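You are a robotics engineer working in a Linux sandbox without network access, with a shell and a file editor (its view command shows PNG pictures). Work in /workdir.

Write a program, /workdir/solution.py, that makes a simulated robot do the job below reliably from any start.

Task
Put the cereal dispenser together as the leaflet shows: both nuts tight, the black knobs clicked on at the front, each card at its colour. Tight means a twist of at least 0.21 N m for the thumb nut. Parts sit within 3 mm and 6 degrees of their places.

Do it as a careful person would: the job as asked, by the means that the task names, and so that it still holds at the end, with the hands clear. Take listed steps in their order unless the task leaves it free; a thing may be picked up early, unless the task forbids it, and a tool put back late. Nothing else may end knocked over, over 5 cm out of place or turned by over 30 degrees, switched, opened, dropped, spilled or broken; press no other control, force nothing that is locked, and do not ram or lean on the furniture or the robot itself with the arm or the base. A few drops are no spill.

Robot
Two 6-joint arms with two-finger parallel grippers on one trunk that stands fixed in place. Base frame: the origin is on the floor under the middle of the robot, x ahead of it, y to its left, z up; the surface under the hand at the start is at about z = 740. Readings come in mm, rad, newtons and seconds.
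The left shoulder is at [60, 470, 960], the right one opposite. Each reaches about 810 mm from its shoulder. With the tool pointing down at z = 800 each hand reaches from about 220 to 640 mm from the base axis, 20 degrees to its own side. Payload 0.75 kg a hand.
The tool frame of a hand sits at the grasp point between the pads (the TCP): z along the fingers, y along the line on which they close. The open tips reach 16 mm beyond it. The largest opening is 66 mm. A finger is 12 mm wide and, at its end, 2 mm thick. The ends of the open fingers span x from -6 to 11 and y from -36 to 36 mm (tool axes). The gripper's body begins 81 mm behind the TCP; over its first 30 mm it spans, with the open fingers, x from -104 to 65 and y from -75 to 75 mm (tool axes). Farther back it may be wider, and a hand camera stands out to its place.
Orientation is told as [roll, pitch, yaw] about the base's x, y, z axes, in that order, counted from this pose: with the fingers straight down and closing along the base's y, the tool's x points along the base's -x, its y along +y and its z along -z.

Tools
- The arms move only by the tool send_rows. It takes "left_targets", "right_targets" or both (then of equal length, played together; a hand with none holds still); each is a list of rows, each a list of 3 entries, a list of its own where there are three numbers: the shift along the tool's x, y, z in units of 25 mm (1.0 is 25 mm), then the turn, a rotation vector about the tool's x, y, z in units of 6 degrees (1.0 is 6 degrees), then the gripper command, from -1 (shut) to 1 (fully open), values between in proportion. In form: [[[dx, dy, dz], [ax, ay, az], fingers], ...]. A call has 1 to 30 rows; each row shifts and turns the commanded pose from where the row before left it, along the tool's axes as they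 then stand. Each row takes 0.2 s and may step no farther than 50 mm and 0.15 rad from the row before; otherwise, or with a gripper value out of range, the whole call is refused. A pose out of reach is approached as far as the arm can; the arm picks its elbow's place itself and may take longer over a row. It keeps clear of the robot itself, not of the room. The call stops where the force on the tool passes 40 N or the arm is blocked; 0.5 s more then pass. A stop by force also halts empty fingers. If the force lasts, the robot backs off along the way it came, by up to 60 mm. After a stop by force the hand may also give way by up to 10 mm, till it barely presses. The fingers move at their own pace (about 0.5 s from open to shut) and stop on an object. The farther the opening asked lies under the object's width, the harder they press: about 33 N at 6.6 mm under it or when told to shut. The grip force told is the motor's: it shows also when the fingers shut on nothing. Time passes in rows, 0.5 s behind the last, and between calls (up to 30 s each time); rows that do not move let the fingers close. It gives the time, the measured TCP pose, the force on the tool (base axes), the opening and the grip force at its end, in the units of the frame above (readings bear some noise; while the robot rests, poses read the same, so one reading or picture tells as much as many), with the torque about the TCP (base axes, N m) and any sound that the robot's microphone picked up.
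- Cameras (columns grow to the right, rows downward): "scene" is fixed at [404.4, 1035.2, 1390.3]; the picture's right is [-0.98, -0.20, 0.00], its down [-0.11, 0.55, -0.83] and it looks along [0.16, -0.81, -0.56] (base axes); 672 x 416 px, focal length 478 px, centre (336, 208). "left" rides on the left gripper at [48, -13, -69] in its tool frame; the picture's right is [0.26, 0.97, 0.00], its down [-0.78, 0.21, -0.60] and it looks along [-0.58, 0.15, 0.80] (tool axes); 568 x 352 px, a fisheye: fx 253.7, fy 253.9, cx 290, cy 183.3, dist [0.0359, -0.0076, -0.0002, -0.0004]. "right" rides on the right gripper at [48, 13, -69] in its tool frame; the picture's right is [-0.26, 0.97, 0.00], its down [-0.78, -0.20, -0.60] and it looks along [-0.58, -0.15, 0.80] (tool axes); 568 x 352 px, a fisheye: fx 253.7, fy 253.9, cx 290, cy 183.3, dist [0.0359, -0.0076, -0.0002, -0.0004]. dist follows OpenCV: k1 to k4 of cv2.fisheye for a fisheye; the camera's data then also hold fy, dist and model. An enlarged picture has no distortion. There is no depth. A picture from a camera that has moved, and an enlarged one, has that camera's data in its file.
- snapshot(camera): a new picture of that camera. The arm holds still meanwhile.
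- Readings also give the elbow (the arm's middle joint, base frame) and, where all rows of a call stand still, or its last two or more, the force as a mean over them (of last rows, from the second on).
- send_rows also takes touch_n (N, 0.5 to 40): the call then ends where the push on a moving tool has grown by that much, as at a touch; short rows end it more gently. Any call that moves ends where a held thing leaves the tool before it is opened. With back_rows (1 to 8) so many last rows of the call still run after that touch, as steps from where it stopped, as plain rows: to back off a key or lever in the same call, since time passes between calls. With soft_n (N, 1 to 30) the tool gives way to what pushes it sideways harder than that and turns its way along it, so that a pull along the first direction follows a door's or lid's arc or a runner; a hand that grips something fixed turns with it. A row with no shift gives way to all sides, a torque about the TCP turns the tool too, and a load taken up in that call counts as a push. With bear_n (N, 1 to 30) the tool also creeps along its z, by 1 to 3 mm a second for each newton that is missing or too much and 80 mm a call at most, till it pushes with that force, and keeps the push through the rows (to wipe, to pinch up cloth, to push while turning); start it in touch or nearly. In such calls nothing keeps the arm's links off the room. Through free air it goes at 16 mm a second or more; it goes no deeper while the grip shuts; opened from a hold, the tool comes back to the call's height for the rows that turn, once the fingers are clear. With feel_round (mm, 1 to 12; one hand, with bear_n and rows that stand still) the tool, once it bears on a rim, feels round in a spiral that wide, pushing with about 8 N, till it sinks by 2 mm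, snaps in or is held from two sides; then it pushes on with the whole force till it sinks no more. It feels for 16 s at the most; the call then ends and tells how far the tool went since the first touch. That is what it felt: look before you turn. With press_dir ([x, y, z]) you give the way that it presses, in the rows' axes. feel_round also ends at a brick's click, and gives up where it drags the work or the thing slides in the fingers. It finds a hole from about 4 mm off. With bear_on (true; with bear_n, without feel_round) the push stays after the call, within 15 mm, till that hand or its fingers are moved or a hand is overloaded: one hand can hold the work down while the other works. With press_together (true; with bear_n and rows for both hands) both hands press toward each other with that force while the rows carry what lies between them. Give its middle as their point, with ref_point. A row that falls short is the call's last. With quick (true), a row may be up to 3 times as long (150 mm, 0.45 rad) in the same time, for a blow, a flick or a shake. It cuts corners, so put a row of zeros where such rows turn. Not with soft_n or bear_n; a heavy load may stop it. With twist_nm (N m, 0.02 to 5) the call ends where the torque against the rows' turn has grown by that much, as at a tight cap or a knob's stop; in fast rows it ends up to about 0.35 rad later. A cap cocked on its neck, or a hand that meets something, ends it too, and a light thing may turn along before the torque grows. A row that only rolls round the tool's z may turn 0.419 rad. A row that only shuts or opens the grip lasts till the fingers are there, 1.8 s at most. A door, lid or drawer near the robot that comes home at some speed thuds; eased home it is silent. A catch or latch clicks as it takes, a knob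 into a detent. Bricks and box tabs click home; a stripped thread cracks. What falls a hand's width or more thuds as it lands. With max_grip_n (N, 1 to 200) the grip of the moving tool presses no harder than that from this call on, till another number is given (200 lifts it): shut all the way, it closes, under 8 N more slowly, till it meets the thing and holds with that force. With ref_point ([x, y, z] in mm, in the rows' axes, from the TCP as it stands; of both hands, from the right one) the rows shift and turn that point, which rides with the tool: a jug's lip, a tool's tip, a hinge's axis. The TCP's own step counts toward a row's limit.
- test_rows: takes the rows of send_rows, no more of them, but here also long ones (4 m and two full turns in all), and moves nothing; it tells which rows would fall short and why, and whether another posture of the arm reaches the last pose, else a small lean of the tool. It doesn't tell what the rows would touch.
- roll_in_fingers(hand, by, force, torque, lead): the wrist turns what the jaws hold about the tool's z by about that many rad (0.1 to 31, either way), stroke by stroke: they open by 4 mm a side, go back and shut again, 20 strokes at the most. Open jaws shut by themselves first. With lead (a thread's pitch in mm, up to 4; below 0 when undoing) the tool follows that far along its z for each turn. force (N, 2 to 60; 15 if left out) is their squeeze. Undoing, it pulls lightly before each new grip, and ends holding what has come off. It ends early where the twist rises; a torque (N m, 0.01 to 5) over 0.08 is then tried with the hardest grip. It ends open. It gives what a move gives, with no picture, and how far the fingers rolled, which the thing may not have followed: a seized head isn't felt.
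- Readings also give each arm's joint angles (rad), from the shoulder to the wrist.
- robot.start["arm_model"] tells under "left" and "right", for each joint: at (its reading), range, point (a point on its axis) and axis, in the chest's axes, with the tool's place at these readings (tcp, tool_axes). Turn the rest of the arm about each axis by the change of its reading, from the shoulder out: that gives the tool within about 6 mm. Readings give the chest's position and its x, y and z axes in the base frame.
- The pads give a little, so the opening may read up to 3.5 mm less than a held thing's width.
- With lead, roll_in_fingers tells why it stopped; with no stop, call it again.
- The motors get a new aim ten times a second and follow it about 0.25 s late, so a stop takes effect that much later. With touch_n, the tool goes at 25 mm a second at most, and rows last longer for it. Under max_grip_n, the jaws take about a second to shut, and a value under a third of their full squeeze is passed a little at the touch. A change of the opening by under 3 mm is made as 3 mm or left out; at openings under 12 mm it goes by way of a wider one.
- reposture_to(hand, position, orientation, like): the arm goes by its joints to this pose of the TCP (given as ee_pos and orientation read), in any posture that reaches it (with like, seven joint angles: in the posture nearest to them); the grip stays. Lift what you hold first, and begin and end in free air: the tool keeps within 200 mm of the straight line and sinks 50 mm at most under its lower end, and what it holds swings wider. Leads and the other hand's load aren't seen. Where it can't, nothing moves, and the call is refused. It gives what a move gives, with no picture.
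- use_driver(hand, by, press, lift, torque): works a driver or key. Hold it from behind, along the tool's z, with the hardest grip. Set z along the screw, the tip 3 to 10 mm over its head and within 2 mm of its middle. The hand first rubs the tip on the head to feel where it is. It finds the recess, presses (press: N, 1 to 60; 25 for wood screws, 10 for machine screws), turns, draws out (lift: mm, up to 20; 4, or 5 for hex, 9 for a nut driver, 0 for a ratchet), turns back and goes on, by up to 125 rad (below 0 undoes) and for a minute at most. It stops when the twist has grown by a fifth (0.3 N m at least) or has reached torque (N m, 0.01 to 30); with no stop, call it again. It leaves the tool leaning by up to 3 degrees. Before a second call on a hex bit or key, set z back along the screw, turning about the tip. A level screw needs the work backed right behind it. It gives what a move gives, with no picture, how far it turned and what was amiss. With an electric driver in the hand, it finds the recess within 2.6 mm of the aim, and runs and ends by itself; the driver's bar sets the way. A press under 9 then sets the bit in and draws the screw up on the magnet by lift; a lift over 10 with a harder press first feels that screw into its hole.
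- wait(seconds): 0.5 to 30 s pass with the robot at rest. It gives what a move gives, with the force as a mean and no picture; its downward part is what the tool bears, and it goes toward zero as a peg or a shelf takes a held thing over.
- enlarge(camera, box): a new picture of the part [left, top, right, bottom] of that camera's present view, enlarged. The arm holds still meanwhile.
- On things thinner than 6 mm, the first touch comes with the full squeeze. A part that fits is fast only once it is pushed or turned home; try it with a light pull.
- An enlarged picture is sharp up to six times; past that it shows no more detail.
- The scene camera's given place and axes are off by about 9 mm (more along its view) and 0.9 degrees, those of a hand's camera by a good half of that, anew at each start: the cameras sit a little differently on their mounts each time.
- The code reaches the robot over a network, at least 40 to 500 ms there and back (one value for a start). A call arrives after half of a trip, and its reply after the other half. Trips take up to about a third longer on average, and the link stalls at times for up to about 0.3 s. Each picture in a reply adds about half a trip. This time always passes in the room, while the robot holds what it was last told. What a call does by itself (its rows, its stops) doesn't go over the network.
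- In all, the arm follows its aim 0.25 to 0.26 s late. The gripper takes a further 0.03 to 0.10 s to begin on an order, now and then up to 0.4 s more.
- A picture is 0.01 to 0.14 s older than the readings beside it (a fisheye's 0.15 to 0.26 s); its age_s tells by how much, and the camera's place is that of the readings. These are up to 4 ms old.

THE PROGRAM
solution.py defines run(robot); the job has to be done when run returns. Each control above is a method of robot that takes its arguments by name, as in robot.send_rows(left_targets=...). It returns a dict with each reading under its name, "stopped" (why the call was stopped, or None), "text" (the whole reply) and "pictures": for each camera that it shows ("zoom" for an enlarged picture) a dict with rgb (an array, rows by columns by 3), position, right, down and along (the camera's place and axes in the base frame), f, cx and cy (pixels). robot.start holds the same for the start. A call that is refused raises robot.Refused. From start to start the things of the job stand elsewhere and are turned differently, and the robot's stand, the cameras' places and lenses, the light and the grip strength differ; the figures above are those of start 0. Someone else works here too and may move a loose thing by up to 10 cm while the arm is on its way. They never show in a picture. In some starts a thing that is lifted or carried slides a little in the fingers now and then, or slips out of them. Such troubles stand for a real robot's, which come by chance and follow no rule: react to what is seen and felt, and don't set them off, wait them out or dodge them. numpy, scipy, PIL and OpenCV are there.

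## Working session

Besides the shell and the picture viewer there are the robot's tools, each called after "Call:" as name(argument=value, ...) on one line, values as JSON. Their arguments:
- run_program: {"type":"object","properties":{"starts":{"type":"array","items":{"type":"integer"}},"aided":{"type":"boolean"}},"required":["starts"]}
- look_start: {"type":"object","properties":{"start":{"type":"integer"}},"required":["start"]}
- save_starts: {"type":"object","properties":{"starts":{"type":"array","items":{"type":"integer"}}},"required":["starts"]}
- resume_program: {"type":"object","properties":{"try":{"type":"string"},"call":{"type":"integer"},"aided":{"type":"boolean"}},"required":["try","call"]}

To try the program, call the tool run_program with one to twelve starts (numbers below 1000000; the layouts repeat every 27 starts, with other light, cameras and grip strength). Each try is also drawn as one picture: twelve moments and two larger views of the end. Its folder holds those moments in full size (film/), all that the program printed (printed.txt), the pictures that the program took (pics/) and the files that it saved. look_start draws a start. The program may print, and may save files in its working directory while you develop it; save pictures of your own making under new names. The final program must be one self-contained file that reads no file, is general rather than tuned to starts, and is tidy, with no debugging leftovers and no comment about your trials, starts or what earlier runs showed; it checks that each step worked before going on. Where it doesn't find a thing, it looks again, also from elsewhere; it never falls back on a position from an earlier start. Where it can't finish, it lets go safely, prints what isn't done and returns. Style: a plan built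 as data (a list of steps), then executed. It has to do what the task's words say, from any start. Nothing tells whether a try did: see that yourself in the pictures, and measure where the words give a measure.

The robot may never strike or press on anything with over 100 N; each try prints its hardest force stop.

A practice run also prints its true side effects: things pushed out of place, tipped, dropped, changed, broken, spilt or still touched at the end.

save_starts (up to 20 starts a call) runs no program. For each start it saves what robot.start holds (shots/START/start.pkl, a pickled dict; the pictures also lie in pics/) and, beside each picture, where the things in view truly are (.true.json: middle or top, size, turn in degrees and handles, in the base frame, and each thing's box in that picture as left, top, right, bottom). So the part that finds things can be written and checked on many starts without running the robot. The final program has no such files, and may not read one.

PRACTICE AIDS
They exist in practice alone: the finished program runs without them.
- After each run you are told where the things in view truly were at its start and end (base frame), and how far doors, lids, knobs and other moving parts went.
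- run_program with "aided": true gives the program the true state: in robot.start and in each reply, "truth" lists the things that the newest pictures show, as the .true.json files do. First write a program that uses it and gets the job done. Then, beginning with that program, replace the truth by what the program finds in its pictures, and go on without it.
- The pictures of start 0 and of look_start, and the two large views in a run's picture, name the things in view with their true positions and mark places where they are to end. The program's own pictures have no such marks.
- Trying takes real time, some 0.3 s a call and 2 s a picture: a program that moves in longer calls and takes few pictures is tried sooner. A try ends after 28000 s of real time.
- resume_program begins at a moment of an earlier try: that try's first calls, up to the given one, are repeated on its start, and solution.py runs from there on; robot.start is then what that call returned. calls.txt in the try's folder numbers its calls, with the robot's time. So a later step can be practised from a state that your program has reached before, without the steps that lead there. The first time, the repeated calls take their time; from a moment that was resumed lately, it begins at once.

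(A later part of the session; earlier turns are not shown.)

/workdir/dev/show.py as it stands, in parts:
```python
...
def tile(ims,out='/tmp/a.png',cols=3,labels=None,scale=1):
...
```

```bash
cd /workdir; cat src/g_room.py src/h_looks.py; cat dev/lay.py dev/show.py
```

```text
# ------------------------------------------------------------------------------------------------
# Clearance and travel. The room is a map of heights, so the way straight up from a clear pose is clear.
# ------------------------------------------------------------------------------------------------


class Trouble(Exception):
    """A step went wrong in a way that trying it again may mend."""


class Room:
    CELL, CORNER, SIZE = 3.0, np.array([0.0, -900.0]), (360, 600)

    def __init__(self, w, arm, touched=(), gone=()):
        """The room as this arm finds it. Its fingers may meet the touched things."""
        self.arm = arm
        other = w.other(arm)
        self.other = other.bodies(other.q, other.width) + ([other.held.body] if other.held else [])
        gone = [*gone, arm.held, other.held]
        self.loose = cv2.dilate(self.heights(w.bodies(gone)), cv2.getStructuringElement(cv2.MORPH_ELLIPSE, (9, 9)))
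        self.tight = cv2.dilate(self.heights(w.bodies([*gone, *touched])), np.ones((3, 3), np.uint8))

    def heights(self, bodies):
        top = np.full(self.SIZE, TABLE, np.float32)
        for hull in sorted((apply(T, h) for shape, T in bodies for h in shape.hulls), key=lambda h: h[:, 2].max()):
            cells = np.rint((hull[:, :2] - self.CORNER) / self.CELL).astype(np.int32)[:, ::-1]
            cv2.fillConvexPoly(top, cv2.convexHull(np.ascontiguousarray(cells)), float(hull[:, 2].max()))
        top[:50] = TABLE + 90       # the robot's own stand
        return top

    def above(self, heights, points):
        cells = np.clip(np.rint((points[:, :2] - self.CORNER) / self.CELL).astype(int), 0, np.array(self.SIZE) - 1)
        return float((points[:, 2] - heights[cells[:, 0], cells[:, 1]]).min())

    def clear(self, q, width, travelling=False, apart_by=25.0):
        """Whether the arm is clear of the things and the other arm; when travelling, well clear, with its load."""
        jaws, palm, _, _, forearm = self.arm.bodies(q, width)
        fingers = apply(jaws[1], jaws[0].skin(7))
        rest = np.vstack([apply(T, shape.skin(22)) for shape, T in (palm, forearm)])
        if travelling:
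            held = self.arm.held
            load = [apply(jaws[1] @ held.local, held.kind.shape.skin(14))] if held else []
            rest = np.vstack([rest, fingers[::2], *load])
        elif self.above(self.tight, fingers) < 0.5:
            return False
        if self.above(self.loose, rest) < (16 if travelling else 4):
            return False
        middle = rest.mean(0)
        return all(shape.distance(apply(inv(T), rest)).min() > apart_by for shape, T in self.other
                   if norm(apply(T, shape.middle) - middle) < shape.radius + 340)

    def passable(self, a, b, width):
        count = 2 + int(np.abs((b - a) * [1, 1, 1, 0.5, 0.5, 0.35]).max() / 0.035)
        order = sorted(range(count), key=lambda k: (k % 4 != 2, k))
        return all(self.clear(a + (b - a) * k / (count - 1), width, True) for k in order)


def rising(arm, q, height):
    """Joint readings on the way up from q; where the arm can't go straight up, the hand draws back too."""
    path, T = [q], arm.tool(q)
    inward = unit((arm.shoulder - T[:3, 3]) * [1, 1, 0])
    for _ in range(round(height / 15)):
        for back in (0, 5, 12, 25):
            step = arm.solve(shifted(T, 15 * UP + back * inward))
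            if step is not None and np.abs(step - path[-1]).max() < 0.5:
                break
        else:
            step = path[-1] - [0, 0.03, 0, 0, 0, 0]
        path.append(step)
        T = arm.tool(step)
    return path


def route(w, arm, goal, width):
    """A clear way for the arm to the goal's joint readings: up, across and down."""
    room = Room(w, arm)
    ends = [rising(arm, q, 330) for q in (arm.q, goal)]
    lowest = [next((k for k, q in enumerate(path) if room.clear(q, width, True)), None) for path in ends]
    if None in lowest:
        return None
    home = arm.solve(parked(arm))
    for extra, detour in itertools.product((0, 2, 4, 7, 10, 14, 19), (False, True)):
        up, down = (path[:max(k, min(k + extra, extra + 2)) + 1] for path, k in zip(ends, lowest))
        across = [up[-1], down[-1]]
        if detour:
            if extra < 7:
                continue
            across[1:1] = [np.r_[q[0], home[1:3], q[3:]] for q in across]
        if all(room.passable(a, b, width) for a, b in zip(across, across[1:])):
            return up[1:] + across[1:-1] + down[::-1]
    return None


def parked(arm):
    return pose((300, arm.shoulder[1], 1050), aimed(0))


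def move(arm, path, speed, **how):
    """Follow the path, and raise Trouble if the robot stops short."""
    if path is None:
        raise Trouble("a pose is out of reach")
    stopped = arm.follow(path, speed, **how)
    if stopped:
        raise Trouble(f"the {arm.side} arm stopped: {stopped}")


def travel(w, arm, T, opening=None):
    """Take the tool to T over all things, sending the other arm out of the way if need be."""
    goal = arm.solve(T)
    if goal is None:
        raise Trouble("a pose is out of reach")
    if np.abs(goal - arm.q).max() < 0.02 and opening in (None, arm.opening):
        return
    width = max(arm.width, opening or 0)
    if arm.lost:
        room, path = Room(w, arm), rising(arm, arm.q, 330)
        free = next((k for k, q in enumerate(path) if room.clear(q, width, True)), 4)
        move(arm, path[1:free + 3], 100, learn=False)
        arm.restate()
    path = route(w, arm, goal, width)
    other = w.other(arm)
    if path is None and apart(other.T, parked(other))[0] > 30 and apart(T, parked(arm))[0] > 1:
        travel(w, other, parked(other))
        path = route(w, arm, goal, width)
    if path is None:
        raise Trouble("no clear way was found")
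    if opening is not None and opening != arm.opening and len(path) > 5 and arm.T[2, 3] < TABLE + 290:
        move(arm, path[:4], 200, learn=False)
        path = path[4:]
    move(arm, path, 220 if arm.held else 300, opening=opening)


def slide(arm, T, speed=60.0, **how):
    """Take the tool straight to T."""
    move(arm, arm.line(arm.q, T), speed, **how)


def gazing(arm, eye, point):
    """The tool's pose at which its camera is at the eye and has the point in the clear."""
    ray = np.asarray(point, float) - eye
    R = aimed(math.atan2(ray[1], ray[0]) + 8 * DEG * arm.sign, angle_between(ray, -UP) - 17 * DEG)
    return pose(eye - R @ arm.camera.local[:3, 3], R)
# ------------------------------------------------------------------------------------------------
# Looking: pictures, the first survey of the table, and finding things again.
# ------------------------------------------------------------------------------------------------

WHOLE_TABLE = (200, 840, -720, 660)
# Where a hand looks from in the survey: x, y toward its own side of the parts, yaw, tilt, roll.
FIRST_LOOKS = [(310, 90, 0, 12, 0), (400, 190, -70, 8, 0)]
MORE_LOOKS = [(470, 130, -15, 22, 15), (470, 380, 5, 18, -15), (270, 360, 5, 5, 0), (520, 270, -145, 8, 0)]
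SPARE_LOOKS = [(330, 230, -30, 20, 10), (430, 480, -60, 10, 0), (400, 250, 60, 10, 0), (520, 300, -10, 30, 0)]
SURVEY_HEIGHT = 1030


def snap(w, arm=None):
    name = arm.side if arm else "scene"
    return w.view(w.robot.snapshot(camera=name)["pictures"][name], arm)


def zoom(w, arm, point, radius):
    """A view of the surroundings of the point, by the arm's camera or the scene's; None if it is hidden."""
    name = arm.side if arm else "scene"
    plain = w.view(w.robot.start["pictures"][name], arm)
    around = point + 0.5 * radius * np.vstack([np.eye(3), -np.eye(3)])
    if plain.sees(around).sum() < 2:
        return None
    half = max(1.15 * radius * plain.f / norm(point - plain.T[:3, 3]), 48 if arm else 35)
    if half > 150:
        return snap(w, arm)
    size = np.rint(2 * half * np.array([1 if arm else plain.width / plain.height, 1]))
    corner = np.clip(np.rint(plain.project(point) - size / 2), 0, [plain.width, plain.height] - size)
    box = [int(v) for v in (*corner, *(corner + size))]
    return w.view(w.robot.enlarge(camera=name, box=box)["pictures"]["zoom"], arm)


def panorama(w):
    """The scene camera's view of the whole table, pieced together from enlargements."""
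    plain = snap(w)
    tile, scale = np.array([252, 156]), 8 / 3
    uv = plain.project(list(itertools.product(np.linspace(*WHOLE_TABLE[:2], 20), np.linspace(-660, 560, 30), [780])))
    uv = uv[plain.inside(uv)]
    rgb = cv2.resize(plain.rgb, None, fx=scale, fy=scale, interpolation=cv2.INTER_CUBIC)
    first = uv.min(0) // 3 * 3
    for cell in np.unique((uv - first) // tile, axis=0):
        corner = np.minimum(first + cell * tile, ([plain.width, plain.height] - tile) // 3 * 3)
        picture = w.robot.enlarge(camera="scene", box=[int(v) for v in (*corner, *(corner + tile))])["pictures"]["zoom"]
        (u, v), (rows, columns) = np.rint(corner * scale).astype(int), picture["rgb"].shape[:2]
        patch = rgb[v:v + rows, u:u + columns]
        patch[:] = np.clip(picture["rgb"] * (patch.mean((0, 1)) / picture["rgb"].mean((0, 1))), 0, 255)
    return w.view(dict(picture, rgb=rgb, cx=picture["cx"] + u, cy=picture["cy"] + v))


def gauge_mount(w, arm):
    """Learn from the fingers' edges how the camera sits on the hand."""
    view = w.view(w.robot.enlarge(camera=arm.side, box=[170, 90, 410, 330])["pictures"]["zoom"], arm)
    view.blinds = []
    fingers = Thing(Kind("fingers", finger_edges(arm.width), 0, 1))
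    fingers.parent = arm
    found = w.sight(view, [fingers], 0.6, 0.1, starts=96)
    note("fingers", arm.side, round(found.match, 2), arm.camera.local[:3, 3].round(1))  #dbg
    return found.match >= 0.6


def judge(w, views, kind, T, but=(), slack=3.0):
    """How well such a thing, standing at about T, matches the views, and its best pose."""
    pivot, others = T[:3, 3], w.bodies(but)
    cov = spread(T, (20, 6, 1) if kind is LEAFLET else (slack, slack, 0.7),
                 (0.2, 0.2, 70 * slack / kind.shape.radius if kind.period else 0), pivot)
    found = fit(views, [(kind.shape, T)], pivot, cov, others, most=250, starts=8)
    return found.match * min(1.0, found.count / 70), right_way_round(views, kind, found.move @ T, others)


def right_way_round(views, kind, T, others):
    """T, or T turned to the pose that looks nearly the same, whichever shows the marks better."""
    if not kind.shape.marks:
        return T
    poses = T, T @ (pose((0, 2 * PADDLES, 0), rz(math.pi)) if kind is WHEEL else pose(R=rz(math.pi / 2)))
    matches = [fit(views, [(kind.shape.marks_alone, P)], P[:3, 3], spread(P, 0.4, 0.3, P[:3, 3]), others,
                   most=120, starts=2).match for P in poses]
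    note("way round", kind.name, np.round(matches, 2), level=2)  #dbg
    return poses[int(matches[1] > matches[0] + 0.02)]


def taken_up(w, kind, T, but=()):
    """Whether another known thing stands where such a thing at T would."""
    return any(gap(kind.footprint(T), thing.footprint) < -8 for thing in w.things
               if thing not in but and thing.parent not in w.arms)


def candidates(w, floor, kind, count, but=()):
    """Likely poses of such a thing where no other stands, as (match, pose), best first."""
    found = []
    for score, T in floor.search(kind, count + 3):
        if len(found) < count and not taken_up(w, kind, T, but):
            match, T = judge(w, floor.views, kind, T, but, 1.5 * floor.cell)
            found.append((match + score, match, T))
    found.sort(key=lambda c: -c[0])
    note("candidates", kind.name, *[f"{c[0] - c[1]:.2f}/{c[1]:.2f}@{c[2][:2, 3].round()}" for c in found], level=2)  #dbg
    return [c[1:] for c in found]


def discover(w, views, kinds, least, cell):
    """Add the things of these kinds that the views show and that aren't known yet."""
    floor = Floor([w.recall(view) for view in views], WHOLE_TABLE, cell, [thing.body for thing in w.of(LEAFLET)])
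    for kind in kinds:
        if len(w.of(kind)) == kind.count:
            continue
        for match, T in candidates(w, floor, kind, kind.count + 2):
            if match >= least * kind.plain and len(w.of(kind)) < kind.count and not taken_up(w, kind, T):
                thing = w.rest(Thing(kind), T, 20, 4)
                w.anchor(max(views, key=lambda view: len(view.edge_points([thing.body], (), 700)[0])), thing, T)
                for view in views if kind is not LEAFLET else ():
                    w.sight(view, [thing], 0.8 * least * kind.plain, most=300, starts=8)


def spot_bridge(view):
    """The bridge's best match in a view whose pose is still uncertain, and its pose there."""
    best = 0.0, None
    for _, T in Floor([view], (240, 640, -420, 420), 4.0).search(BRIDGE, 4):
        pivot = T[:3, 3]
        ray = unit(pivot - view.T[:3, 3])
        cov = spread(T, (9, 5, 1), (4, 4, 2.5), pivot) + np.pad(np.outer(ray, ray) * 18 ** 2, (0, 3))
        found = fit([view], [(BRIDGE.shape, T)], pivot, cov, starts=40)
        if found.match > best[0] and found.count > 170:
            best = found.match, found.move @ T
    return best


def register(w, view):
    """Lay a view onto the known things, then learn from each of them. Tells whether that worked."""
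    things = [thing for thing in w.things if thing.kind not in (LEAFLET, HOPPER)]
    found = w.sight(view, things, 0.45, 1.5, starts=64)
    note("register", round(found.match, 2), found.count, level=2)  #dbg
    if found.match < 0.45 or found.count < 60:
        return False
    for thing in things:
        w.sight(view, [thing], 0.42, most=300, starts=8)
    return True


def survey_look(w, arm, middle, look, opening=WIDE):
    """A view from one of the survey's poses, or from as near to it as the arm reaches."""
    x, y, yaw, tilt, roll = look
    side = -arm.sign
    T = pose((x, middle + y * side, SURVEY_HEIGHT), aimed(yaw * side * DEG, tilt * DEG) @ rx(roll * side * DEG))
    inward = (parked(arm)[:3, 3] - T[:3, 3]) / 12
    T = next(shifted(T, k * inward) for k in range(13) if k == 12 or arm.solve(shifted(T, (k - 1) * inward)) is not None)
    travel(w, arm, T, opening)
    return snap(w, arm)


def find_bearings(w, arm):
    """Look from one place after another till the bridge is seen. Gives that view and the others."""
    views = []
    for look in FIRST_LOOKS + SPARE_LOOKS + MORE_LOOKS:
        views.append(survey_look(w, arm, 0, look))
        if len(views) == 1 or not w.gauged[arm.side]:
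            w.gauged[arm.side] = gauge_mount(w, arm)
        match, T = spot_bridge(w.recall(views[-1]))
        note("bridge", arm.side, round(match, 2))  #dbg
        if match >= 0.66:
            bridge = (w.of(BRIDGE) or [w.rest(Thing(BRIDGE), T, 60, 15)])[0]
            w.anchor(views[-1], bridge, min(BRIDGE.variants(T), key=lambda P: apart(P, bridge.T)[1]))
            w.sight(views[-1], [bridge])
            return views[-1], views[:-1]
    raise Trouble("the bridge was not seen")


def recalibrate(w, views):
    """Learn everything anew from the views, now that the errors are roughly known. Gives those that fit."""
    for arm in w.arms:
        arm.nudge(np.r_[np.zeros(6), -arm.errors[6:]])
        w.admit(arm, np.r_[[0.8 * DEG] * 6, ARM_DOUBT[6:]])
    w.admit(w.scene, doubts(10, 0.6))
    for thing in w.things:
        w.rest(thing, thing.T, 3, 1)
    return [view for view in views if register(w, view)]


def survey(w):
    """Find all things, and with them the errors of the arms and the cameras."""
    w.reset()
    for arm in sorted(w.arms, key=lambda arm: arm.sign):
        travel(w, arm, parked(arm), WIDE)
    placed, others = [], [panorama(w)]
    for arm in w.arms:
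        first, earlier = find_bearings(w, arm)
        placed.append(first)
        others += earlier + [survey_look(w, arm, w.of(BRIDGE)[0].T[1, 3], look) for look in FIRST_LOOKS[1:] + MORE_LOOKS]
        travel(w, arm, parked(arm), 24)
        gauge_mount(w, arm)
    others = others[1:] + others[:1]
    for least in (0.55, 0.48):
        discover(w, placed, (STAND, LID, CHUTE, FULL_RACK, WHEEL), least, 3.0)
        placed += [view for view in others if view not in placed and register(w, view)]
    discover(w, placed, (LEAFLET, STAND, PAN, LID, CHUTE, FULL_RACK, WHEEL), 0.4, 3.0)
    placed = recalibrate(w, placed + [view for view in others if view not in placed])
    for look in [None] + SPARE_LOOKS:
        for arm in w.arms if look else ():
            view = survey_look(w, arm, w.of(BRIDGE)[0].T[1, 3], look)
            placed += [view] if register(w, view) else []
            travel(w, arm, parked(arm))
        discover(w, placed, KIT + (LEAFLET,), 0.34, 2.0)
        missing = [kind.name for kind in KIT if len(w.of(kind)) < kind.count]
        if not missing:
            break
    else:
        raise Trouble("not found: " + ", ".join(missing))
    corners = np.vstack([thing.footprint for thing in w.things])
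    w.table = corners.min(0), corners.max(0)
    unpack_rack(w, placed)
    dump_views(w, placed)  #dbg


def unpack_rack(w, views):
    """From now on, take the rack and the two cards in it as three things."""
    rack = w.of(FULL_RACK)[0]
    rack.kind = RACK
    w.rest(rack, min(RACK.variants(rack.T), key=lambda T: -T[0, 1]), 1.5, 1.5)
    for k in (-1, 1):
        card = Thing(CARD)
        w.put(card, rack, rack.T @ pose((0, 24 * k, 5)), (0.6, 0.4, 0.2), (1, 0.2, 0.5))
        w.things.append(card)
        face = np.array([(x, y, z) for x in (-24, -20, 20, 24) for y in (-2.1, 2.1) for z in (34, 38)])
        card.colour = colour_of(w, views, card, face)


def colour_of(w, views, thing, points):
    """The colour at these points of the thing, over all views that show them."""
    seen = [w.recall(view).colour(apply(thing.T, points), thing.body, w.bodies([thing])) for view in views if view]
    seen = [colour for colour in seen if colour is not None]
    return np.median(seen, 0) if seen else None


def shows(w, view, thing, **effort):
    """Learn from the view where the thing is. Tells whether it is there, or None if the view can't tell."""
    if view is None:
        return None
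    found = w.sight(view, [thing], 0.3 * thing.kind.plain, **effort)
    note("  sight", thing.kind.name, view_name(w, view), f"{found.match:.2f}/{found.count}", twist_of(found.move, thing.middle).round(2) * [1, 1, 1, 57, 57, 57], level=2)  #dbg
    return found.match >= 0.3 * thing.kind.plain if found.count >= 40 else None


def find_again(w, thing, near):
    """Search for a thing that isn't where it was, from more and more places."""
    kind, views = thing.kind, []
    near = np.array([near[0], near[1], TABLE + 10])
    arm = min(w.arms, key=lambda arm: norm(arm.shoulder - near) + 1000 * bool(arm.held))
    outward = math.atan2(*(near - arm.shoulder)[1::-1])
    for reach, turn in ((150, 0), (170, 0.9), (220, -0.9), (600, 0)):
        for back in (130, 200, 270, 340):
            T = gazing(arm, near + rz(outward + turn) @ [-back, 0, 0] + 300 * UP, near)
            if arm.solve(T) is not None:
                with contextlib.suppress(Trouble):
                    travel(w, arm, T, None if arm.held else WIDE)
                    views.append(snap(w, arm))
                break
        views += [view for view in [zoom(w, None, near, reach) if reach < 300 else panorama(w)] if view]
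        window = np.clip(np.repeat(near[:2], 2) + reach * np.array([-1, 1, -1, 1]), *np.reshape(WHOLE_TABLE, (2, 2)).T.repeat(2, 1))
        floor = Floor([w.recall(view) for view in views], window, 2.0, [t.body for t in w.of(LEAFLET)])
        for match, T in candidates(w, floor, kind, 3, [thing, *w.riding(thing)])[:1]:
            if match >= 0.38 * kind.plain:
                w.rest(thing, T, 2, 2)
                for view in views:
                    shows(w, view, thing)
                note("found again", kind.name, T[:2, 3].round(), round(match, 2))  #dbg
                return
    raise Trouble(f"the {kind.name} was not found again")
import json,pickle,numpy as np,cv2,os
def layout(s):
    th={}
    for ss in (s,s+27,s+54):
      if os.path.exists(f'/workdir/shots/{ss}'):
        for c in('scene','left','right'):
            for t in json.load(open(f'/workdir/shots/{ss}/pics/000_{c}.true.json'))['things']:
                th[(t['name'],tuple(t['centre']))]=t
    return list(th.values())
if __name__=='__main__':
  ims=[]
  for s in range(27):
    im=np.full((280,480,3),255,np.uint8)
    P=lambda x,y:(int(240-y*0.38),int(280-(x-180)*0.38))
    for t in layout(s):
        c=np.array(t['centre'][:2]);a=np.radians(t['yaw']);u=np.array([np.cos(a),np.sin(a)]);v=np.array([-u[1],u[0]])
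        sx,sy,sz=t['size']
        if t['tilt']>45: sy=sz
        pts=[P(*(c+i*u*sx/2+j*v*sy/2)) for i,j in((1,1),(1,-1),(-1,-1),(-1,1))]
        col={'cereal stand':(0,0,0),'paddle wheel':(0,0,255),'cereal hopper':(255,128,0),'hopper lid':(80,80,80),'wheel knob':(255,0,255),'name card':(0,180,180),'cereal chute':(0,160,0)}.get(t['name'],(0,100,200))
        cv2.polylines(im,[np.array(pts)],True,col,1)
        if t['name'] in('cereal stand','cereal chute','paddle wheel'): cv2.line(im,P(*c),P(*(c-v*sy*0.7)),col,2)
    cv2.putText(im,f'{s} n={len(layout(s))}',(5,20),0,0.6,(0,0,0))
    for sg in(1,-1):
        cv2.circle(im,P(60,470*sg),int(650*.38),(200,200,200))
    cv2.rectangle(im,(0,0),(479,279),(0,0,0))
    ims.append(im)
  ims.append(ims[0]*0)
  cv2.imwrite('/tmp/a.png',np.vstack([np.hstack(ims[i*4:i*4+4]) for i in range(7)]))
  import collections
  S=collections.defaultdict(set)
  for s in range(27):
    for t in layout(s): S[t['name']].add((tuple(t['size']),t['tilt'],tuple(t['foot_top_z'])))
  for k,v in S.items(): print(k,v)
import numpy as np, cv2
def tile(ims,out='/tmp/a.png',cols=3,labels=None,scale=1):
    ims=[cv2.resize(i,None,fx=scale,fy=scale,interpolation=cv2.INTER_AREA if scale<1 else cv2.INTER_CUBIC) if scale!=1 else i for i in ims]
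    h=max(i.shape[0] for i in ims);w=max(i.shape[1] for i in ims);rows=(len(ims)+cols-1)//cols
    m=np.zeros((h*rows,w*cols,3),np.uint8)
    for k,i in enumerate(ims):
        if i.ndim==2: i=np.dstack([i]*3)
        y,x=k//cols*h,k%cols*w; m[y:y+i.shape[0],x:x+i.shape[1]]=i
        if labels: cv2.putText(m,str(labels[k]),(x+4,y+16),0,0.5,(0,0,0),3); cv2.putText(m,str(labels[k]),(x+4,y+16),0,0.5,(255,255,0),1)
    cv2.imwrite(out,m[:,:,::-1])
```

View /workdir/start0/pics/000_scene.png

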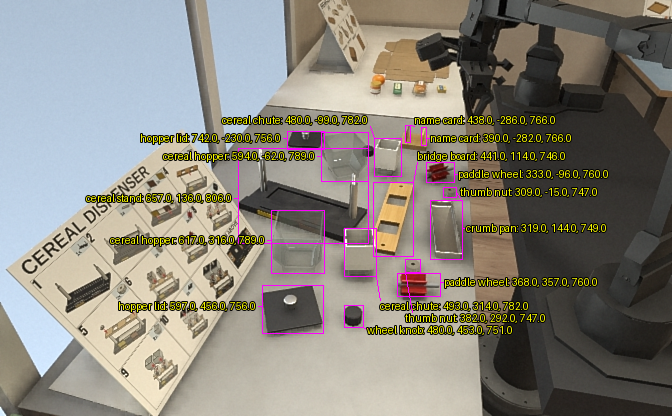

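```bash
cd /workdir/dev; python lay.py; ls /workdir/runs; ls /workdir/pics /workdir/runs/013_start54 | head -40; tail -30 /workdir/runs/013_start54/log.txt
```

```text
cereal stand {((286.0, 130.0, 133.0), 0, (740.0, 873.0))}
crumb pan {((200.0, 56.0, 18.0), 0, (740.0, 758.0))}
bridge board {((282.0, 59.0, 12.0), 0, (740.0, 752.0))}
cereal chute {((58.0, 58.0, 84.0), 0, (740.0, 824.0))}
paddle wheel {((45.0, 40.0, 81.0), 90, (740.0, 780.0))}
cereal hopper {((96.0, 96.0, 98.0), 0, (740.0, 838.0))}
hopper lid {((100.0, 100.0, 32.0), 0, (740.0, 772.0))}
name card {((56.0, 4.0, 42.0), 0, (745.0, 787.0))}
thumb nut {((29.0, 29.0, 15.0), 0, (740.0, 755.0))}
wheel knob {((33.0, 33.0, 22.0), 0, (740.0, 762.0))}
003_start0
004_start0
005_start12
005_start16
005_start2
005_start25
006_start25
007_start12
007_start25
007_start52
008_start14
008_start8
009_start12
009_start16
009_start25
010_start12
010_start16
011_start12
012_start0
012_start1
012_start10
012_start14
012_start15
012_start22
012_start26
012_start29
012_start4
012_start5
013_start42
013_start43
013_start54
/workdir/pics:

/workdir/runs/013_start54:
calls.txt
film
film.png
log.txt
pics
printed.txt
solution.py
state_43.pkl
v0043_survey.jpg
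[43 79s 65w] . candidates rack 0.37/0.53@[ 409. -292.] 0.22/0.25@[ 389. -290.] 0.21/0.17@[ 288. -426.]
[43 79s 65w] . way round wheel [0.46 0.02]
[43 79s 65w] . way round wheel [0.65 0.01]
[43 79s 66w] . way round wheel [0.02 0.45]
[43 79s 66w] . way round wheel [0.01 0.64]
[43 79s 66w] . candidates wheel 0.34/0.55@[372. 351.] 0.37/0.51@[ 331. -103.] 0.30/0.52@[372. 351.] 0.32/0.48@[ 331. -103.]
[43 79s 66w] . register 0.55 146
[43 79s 66w] . register 0.74 20
[43 79s 67w] . candidates leaflet
[43 79s 67w] . candidates pan 0.43/0.56@[319. 137.]
[43 79s 67w] . register 0.6 376
[43 79s 67w] . register 0.44 315
[43 79s 67w] . register 0.57 349
[43 79s 68w] . register 0.62 186
[43 79s 68w] . register 0.62 203
[43 79s 68w] . register 0.59 367
[43 79s 68w] . register 0.61 333
[43 79s 68w] . register 0.52 244
[43 79s 68w] . register 0.49 240
[43 79s 69w] . register 0.6 260
[43 79s 69w] . register 0.66 491
[43 79s 69w] . register 0.56 194
[43 79s 69w] . register 0.6 35
[43 79s 70w] . candidates hopper 0.28/0.33@[591. -73.] 0.23/0.37@[620. 306.] 0.16/0.14@[295. 603.] 0.13/0.12@[ 285. -508.]
[43 79s 72w] . candidates knob 0.49/0.65@[ 540. -197.] 0.48/0.63@[485. 445.] 0.41/0.29@[307. -23.] 0.37/0.30@[383. 285.]
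[43 79s 72w] . candidates nut 0.54/0.63@[307. -22.] 0.51/0.65@[384. 285.]
[43 79s 76w] . candidates leaflet
[43 79s 77w] done bri[441 106  85] sta[659 126 163] lid[ 739 -241    5] lid[601 446  24] chu[ 477 -107   84] chu[495 306 102] rac[ 409 -292  -95] whe[372 351 -82] whe[ 331 -102  -53] pan[322 137  95] hop[592 -72  30] hop[620 306   9] kno[ 540 -197    0] kno[485 445   0] nut[307 -22   0] nut[384 286   0] car[ 385 -289  -95] car[ 433 -294  -95] [array([157. , 123.5,  47.5]), array([134.  ,  97.75,  59.25])]
[43 79s 77w] left [-0.02 -0.44  0.72  2.75 -2.42  1.87] [-0.52 -0.    1.73] [-0.15  0.33  0.  ] [ 0.19  0.56 -0.26] [ 0.01 -0.19 -0.  ]
[43 79s 77w] right [-0.29  0.06  0.21 -1.83  1.67 -1.33] [-1.23 -0.65 -1.15] [-0.04 -0.13 -0.02] [ 1.19  0.2  -0.11] [ 0.07 -0.12  0.  ]
```

View /tmp/a.png

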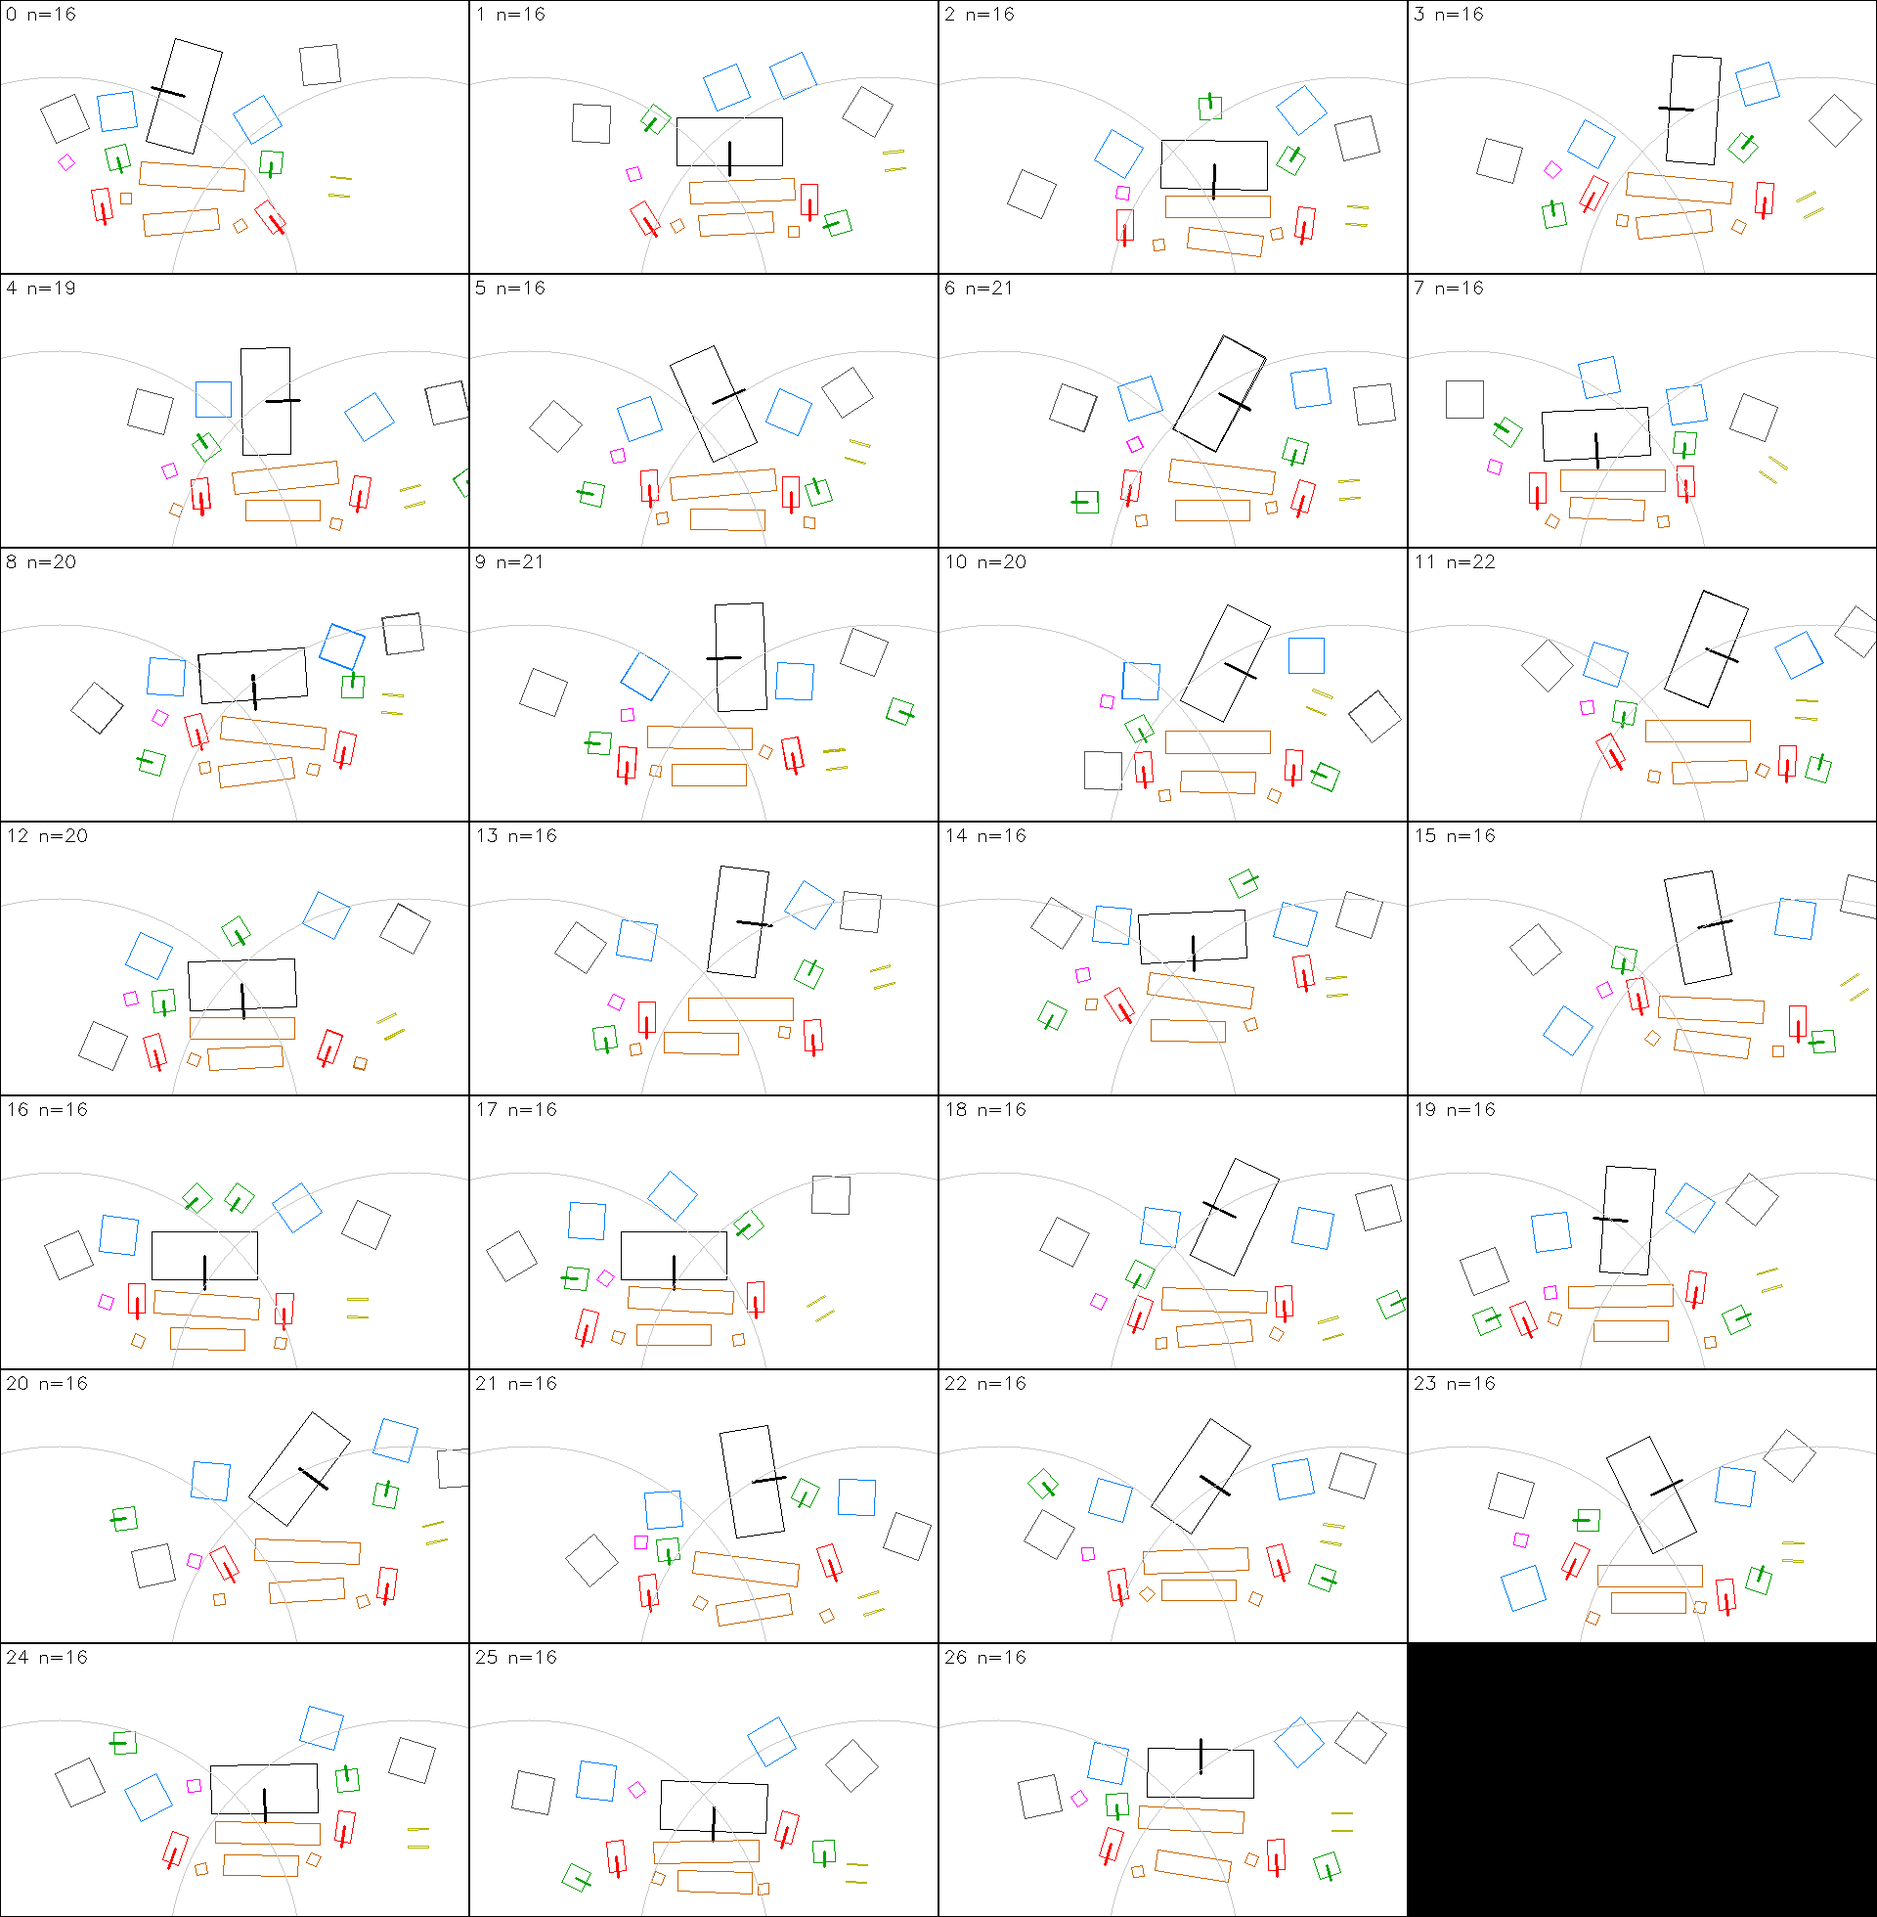

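View /workdir/runs/013_start54/v0043_survey.jpg

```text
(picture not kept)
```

```bash
cd /workdir; cat dev/s12.py dev/t4.py dev/t5.py; grep -h leaflet runs/013_*/log.txt; cat runs/013_start43/printed.txt | head -60; python - <<'E'
import sys; sys.path.insert(0,'/workdir/dev')
from lib import *
ims=[cv2.imread(f'/workdir/shots/{s}/pics/000_scene.png')[:,:,::-1] for s in range(27)]
tile(ims,'/tmp/a.png',5,list(range(27)),0.55)
E
```

```text
from lib import *
def load(s,run='012'):
    log,st=pickle.load(open(f'/workdir/runs/{run}_start{s}/log.pkl','rb'))
    for l in log: l['pic']['rgb']=cv2.imdecode(l['pic']['rgb'],1)
    return log,st
if __name__=='__main__':
    log,st=load(15)
    for l in log:
        if l['tag'][0]=='tile': print(l['tag'],l['pic']['f'],l['pic']['cx'],l['pic']['cy'],l['pic']['rgb'].mean())
    tile([l['pic']['rgb'][:416,:568] for l in log if l['tag'] in('look','scene')],'/tmp/a.png',4,None,0.85)
from lib import *
def cal(s):
    things,vs=pickle.load(open(f'/tmp/cal{s}.pkl','rb')); V=[]
    for p,T,b in vs: v=View(p); v.T=T; v.blinds=b; V.append(v)
    return things,V
if __name__=='__main__':
    ims=[]
    for s in (15,14):
        things,V=cal(s); v=[v for v in V if not v.fisheye][0]
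        im=overlay(v,[t.body for t in things],most=5000)
        for kind,win in((LEAFLET,(550,760,100,520)),(DESK,(480,700,-160,160))):
            pass
        ims.append(im[100:1000,100:1600] if s==15 else im[100:1000,100:1600])
    tile(ims,'/tmp/a.png',1)
from t4 import *
def ray(v,u,w): 
    p=v.picture; return v.T[:3,:3]@[(u+100-p['cx'])/v.f,(w+100-p['cy'])/v.f,1]
def hit(v,uv,n=UP,d=TABLE):
    r=ray(v,*uv); o=v.T[:3,3]; return o+r*(d-n@o)/(n@r)
for s,TL,TR,BR,BL,tab in((15,(2,597),(418,212),(603,455),(298,812),[(1290,207),(35,675),(850,890),(290,895),(800,8),(470,275)]),(14,(192,183),(638,61),(702,312),(315,423),[(374,865),(220,240),(1440,510),(1275,5),(1000,0)])):
    things,V=cal(s); v=[v for v in V if not v.fisheye][0]
    a,b=hit(v,BL),hit(v,BR); u=unit(b-a); F=pose((a+b)/2,rz(math.atan2(u[1],u[0])))
    print(s,a,b,norm(a-b),[apply(inv(F),hit(v,t,u,u@c)) for t,c in((TL,a),(TR,b))])
    print('  table in leaflet frame',[apply(inv(F),hit(v,t))[:2] for t in tab])
[44 96s 77w] . candidates leaflet 0.37/0.16@[249. 343.] 0.38/0.15@[250. 223.]
[44 96s 86w] . candidates leaflet
[45 100s 77w] . candidates leaflet
[45 100s 85w] . candidates leaflet 0.35/0.60@[681. 396.] 0.37/0.41@[ 637. -536.]
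[43 79s 67w] . candidates leaflet
[43 79s 76w] . candidates leaflet
```

View /tmp/a.png

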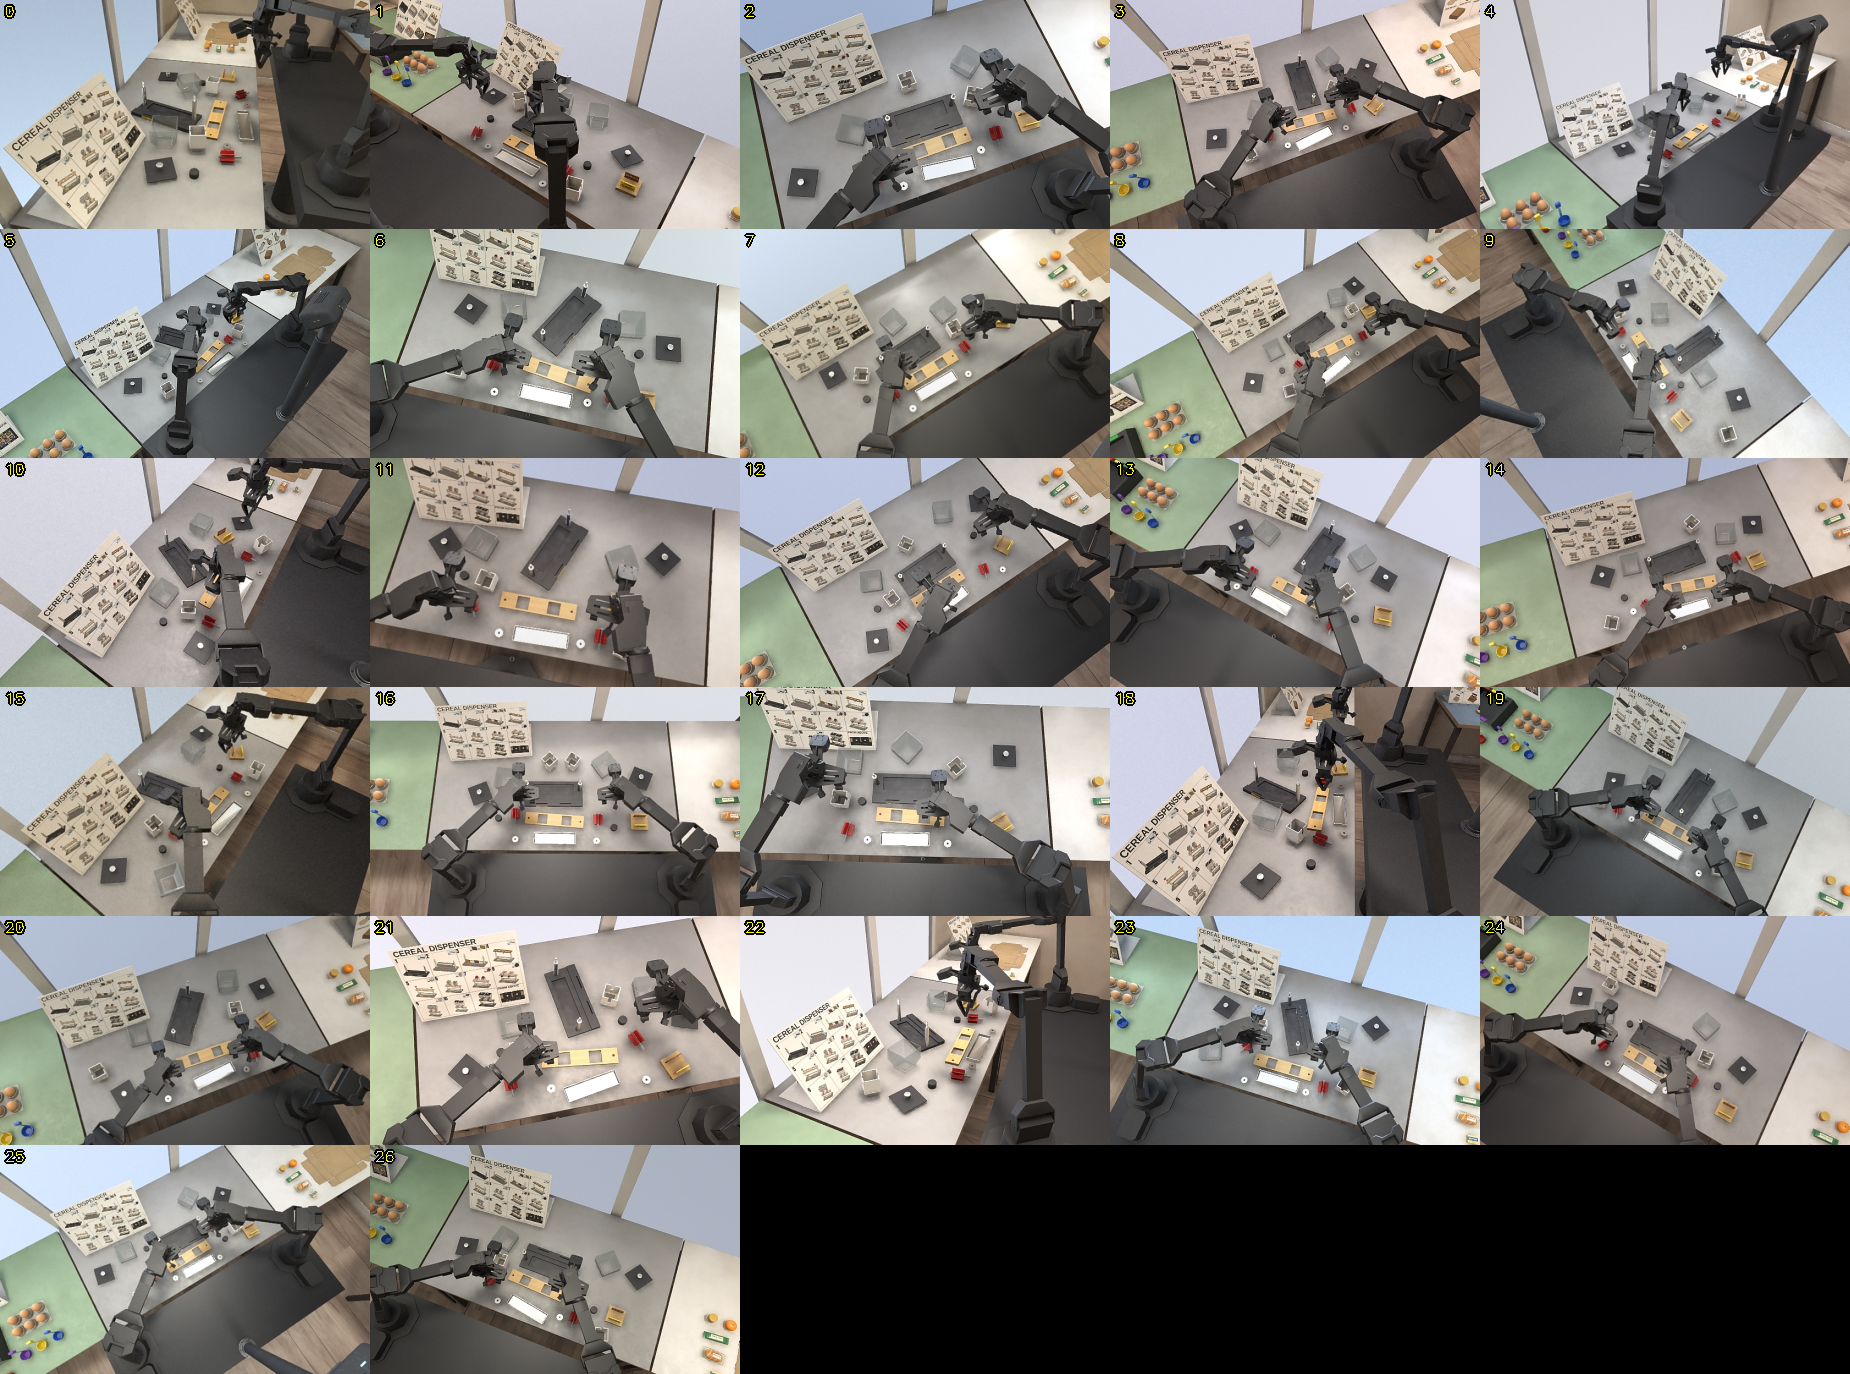

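```bash
cd /workdir; ls /tmp/cal*.pkl; cat dev/t3.py
```

```text
/tmp/cal0.pkl
/tmp/cal1.pkl
/tmp/cal10.pkl
/tmp/cal14.pkl
/tmp/cal15.pkl
/tmp/cal22.pkl
/tmp/cal26.pkl
/tmp/cal29.pkl
/tmp/cal4.pkl
/tmp/cal5.pkl
from t2 import *
WINDOW=(200,830,-720,620)
def spot_bridge(w,v):
    best=(0,0,None)
    for sc,T in Floor([w.recall(v)],(250,600,-400,400),4.0).search(BRIDGE,4):
        pv=T[:3,3]; ray=unit(pv-v.T[:3,3])
        cov=spread(T,(9,5,1),(4,4,2.5),pv); cov[:3,:3]+=np.outer(ray,ray)*18**2
        r=fit([v],[(BRIDGE.shape,T)],pv,cov,starts=40)
        if r.match>best[0] and r.count>150: best=(r.match,r.count,r.move@T)
    return best
def judge(w,views,kind,T,but=()):
    best=None
    for k in range({STAND:2,WHEEL:2,CHUTE:2}.get(kind,1)):
        G=T@pose(R=rz(k*kind.period/2))
        if k and kind is WHEEL: G=G@pose((0,-18.7,0))
        pv=G[:3,3]
        r=fit(views,[(kind.shape,G)],pv,spread(G,(3,3,.7),(.2,.2,200/kind.shape.radius if kind.period else 0),pv),w.bodies(but),most=250,starts=8)
        if best is None or r.match>best[0].match: best=(r,r.move@G)
    return best
def discover(w,views,kinds,least,cell,verbose=False):
    views=[w.recall(v) for v in views]
    fl=Floor(views,WINDOW,cell,w.bodies() if w.of(LEAFLET) else ())
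    for kind in kinds:
        if len(w.of(kind))>=kind.count: continue
        C=[]
        for sc,T in fl.search(kind,kind.count+4):
            if any(gap(kind.footprint(T),t.kind.footprint(t.T))<-6 for t in w.things): continue
            r,T=judge(w,views,kind,T); C.append((r.match,sc,r.count,T))
        C.sort(key=lambda c:-c[0]-c[1])
        if verbose: print('     ',kind.name,*[f"{c[1]:.2f}/{c[0]:.2f}/{c[2]}{'*' if norm(truth(S,kind,c[3])*[1,1,1])<25 else ''}" for c in C])
        for m,sc,n,T in C:
            if m>=least and n>60 and len(w.of(kind))<kind.count and not any(gap(kind.footprint(T),t.kind.footprint(t.T))<-6 for t in w.things):
                th=w.rest(Thing(kind),T,3 if len(views)>3 else 20,3); 
                best=max(views,key=lambda v:len(v.edge_points([th.body],(),700)[0]))
                w.anchor(best,th,T) if len(views)<=3 else 0
                for v in views: w.sight(v,[th],least-.1,most=300,starts=8)
                views=[w.recall(v) for v in views]
def pipeline(s,verbose=False):
    global S; S=s
    w,scene,looks,fing=setup(s); t0=time.time()
    for v in fing: fingers(w,v)
    placed=[]; out=[]
    for side in looks:
        c=[(spot_bridge(w,v),v) for v in looks[side][:5]]
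        (m,n,T),v=max(c,key=lambda c:c[0][0]+c[0][1]/3000); out.append(f'{m:.2f}')
        if m<0.65: continue
        b=(w.of(BRIDGE) or [w.rest(Thing(BRIDGE),T,60,15)])[0]
        w.anchor(v,b,min(BRIDGE.variants(T),key=lambda T:apart(T,b.T)[1])); w.sight(v,[b]); placed.append(v)
    todo=[v for v in looks['left']+looks['right'] if v not in placed]+[scene]
    for rnd in range(2):
        discover(w,placed,[STAND,LID,CHUTE,FULL_RACK,WHEEL] ,0.55,3.0,verbose)
        for v in list(todo):
            r=w.sight(v,w.things,0.5,1.5,starts=64); out.append(f'{r.match:.2f}/{r.count}')
            if r.match>=.5 and r.count>=20:
                todo.remove(v); placed.append(v)
                for t in w.things: w.sight(v,[t],.45,most=300,starts=8)
        out.append('|')
    discover(w,placed,[STAND,PAN,LID,CHUTE,FULL_RACK,WHEEL],0.4,3.0,verbose)
    for arm in w.arms:
        arm.nudge(np.r_[np.zeros(6),-arm.errors[6:]]); w.admit(arm,np.r_[[.8*DEG]*6,ARM_DOUBT[6:]])
    w.admit(w.scene,doubts(10,.6))
    for t in w.things: w.rest(t,t.T,3,1)
    out.append('||')
    for v in placed+todo:
        r=w.sight(v,w.things,0.45,1.5,starts=32)
        m=[w.sight(v,[t],.45,most=300,starts=8) for t in w.things] if r.match>.45 else [r]
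        out.append(f'{r.match:.2f}/{sum(x.match*x.count for x in m)/(1+sum(x.count for x in m)):.2f}')
        if r.match>.45 and v in todo: placed.append(v)
    discover(w,placed,[STAND,PAN,LID,CHUTE,FULL_RACK,WHEEL,HOPPER,KNOB,NUT],0.2,2.0,verbose)
    pickle.dump((w.things,[(v.picture,w.recall(v).T,v.blinds) for v in placed]),open(f'/tmp/cal{s}.pkl','wb'))
    print(s,*out[out.index('||'):],len(placed),round(time.time()-t0,1))
    print('   ',*[f'{t.kind.name[:3]}{truth(s,t.kind,t.T).round().astype(int)}'.replace('  ',' ').replace('[ ','[') for t in w.things])
    return w,placed
if __name__=='__main__':
    for s in map(int,sys.argv[1:]): pipeline(s,len(sys.argv)<3)
```

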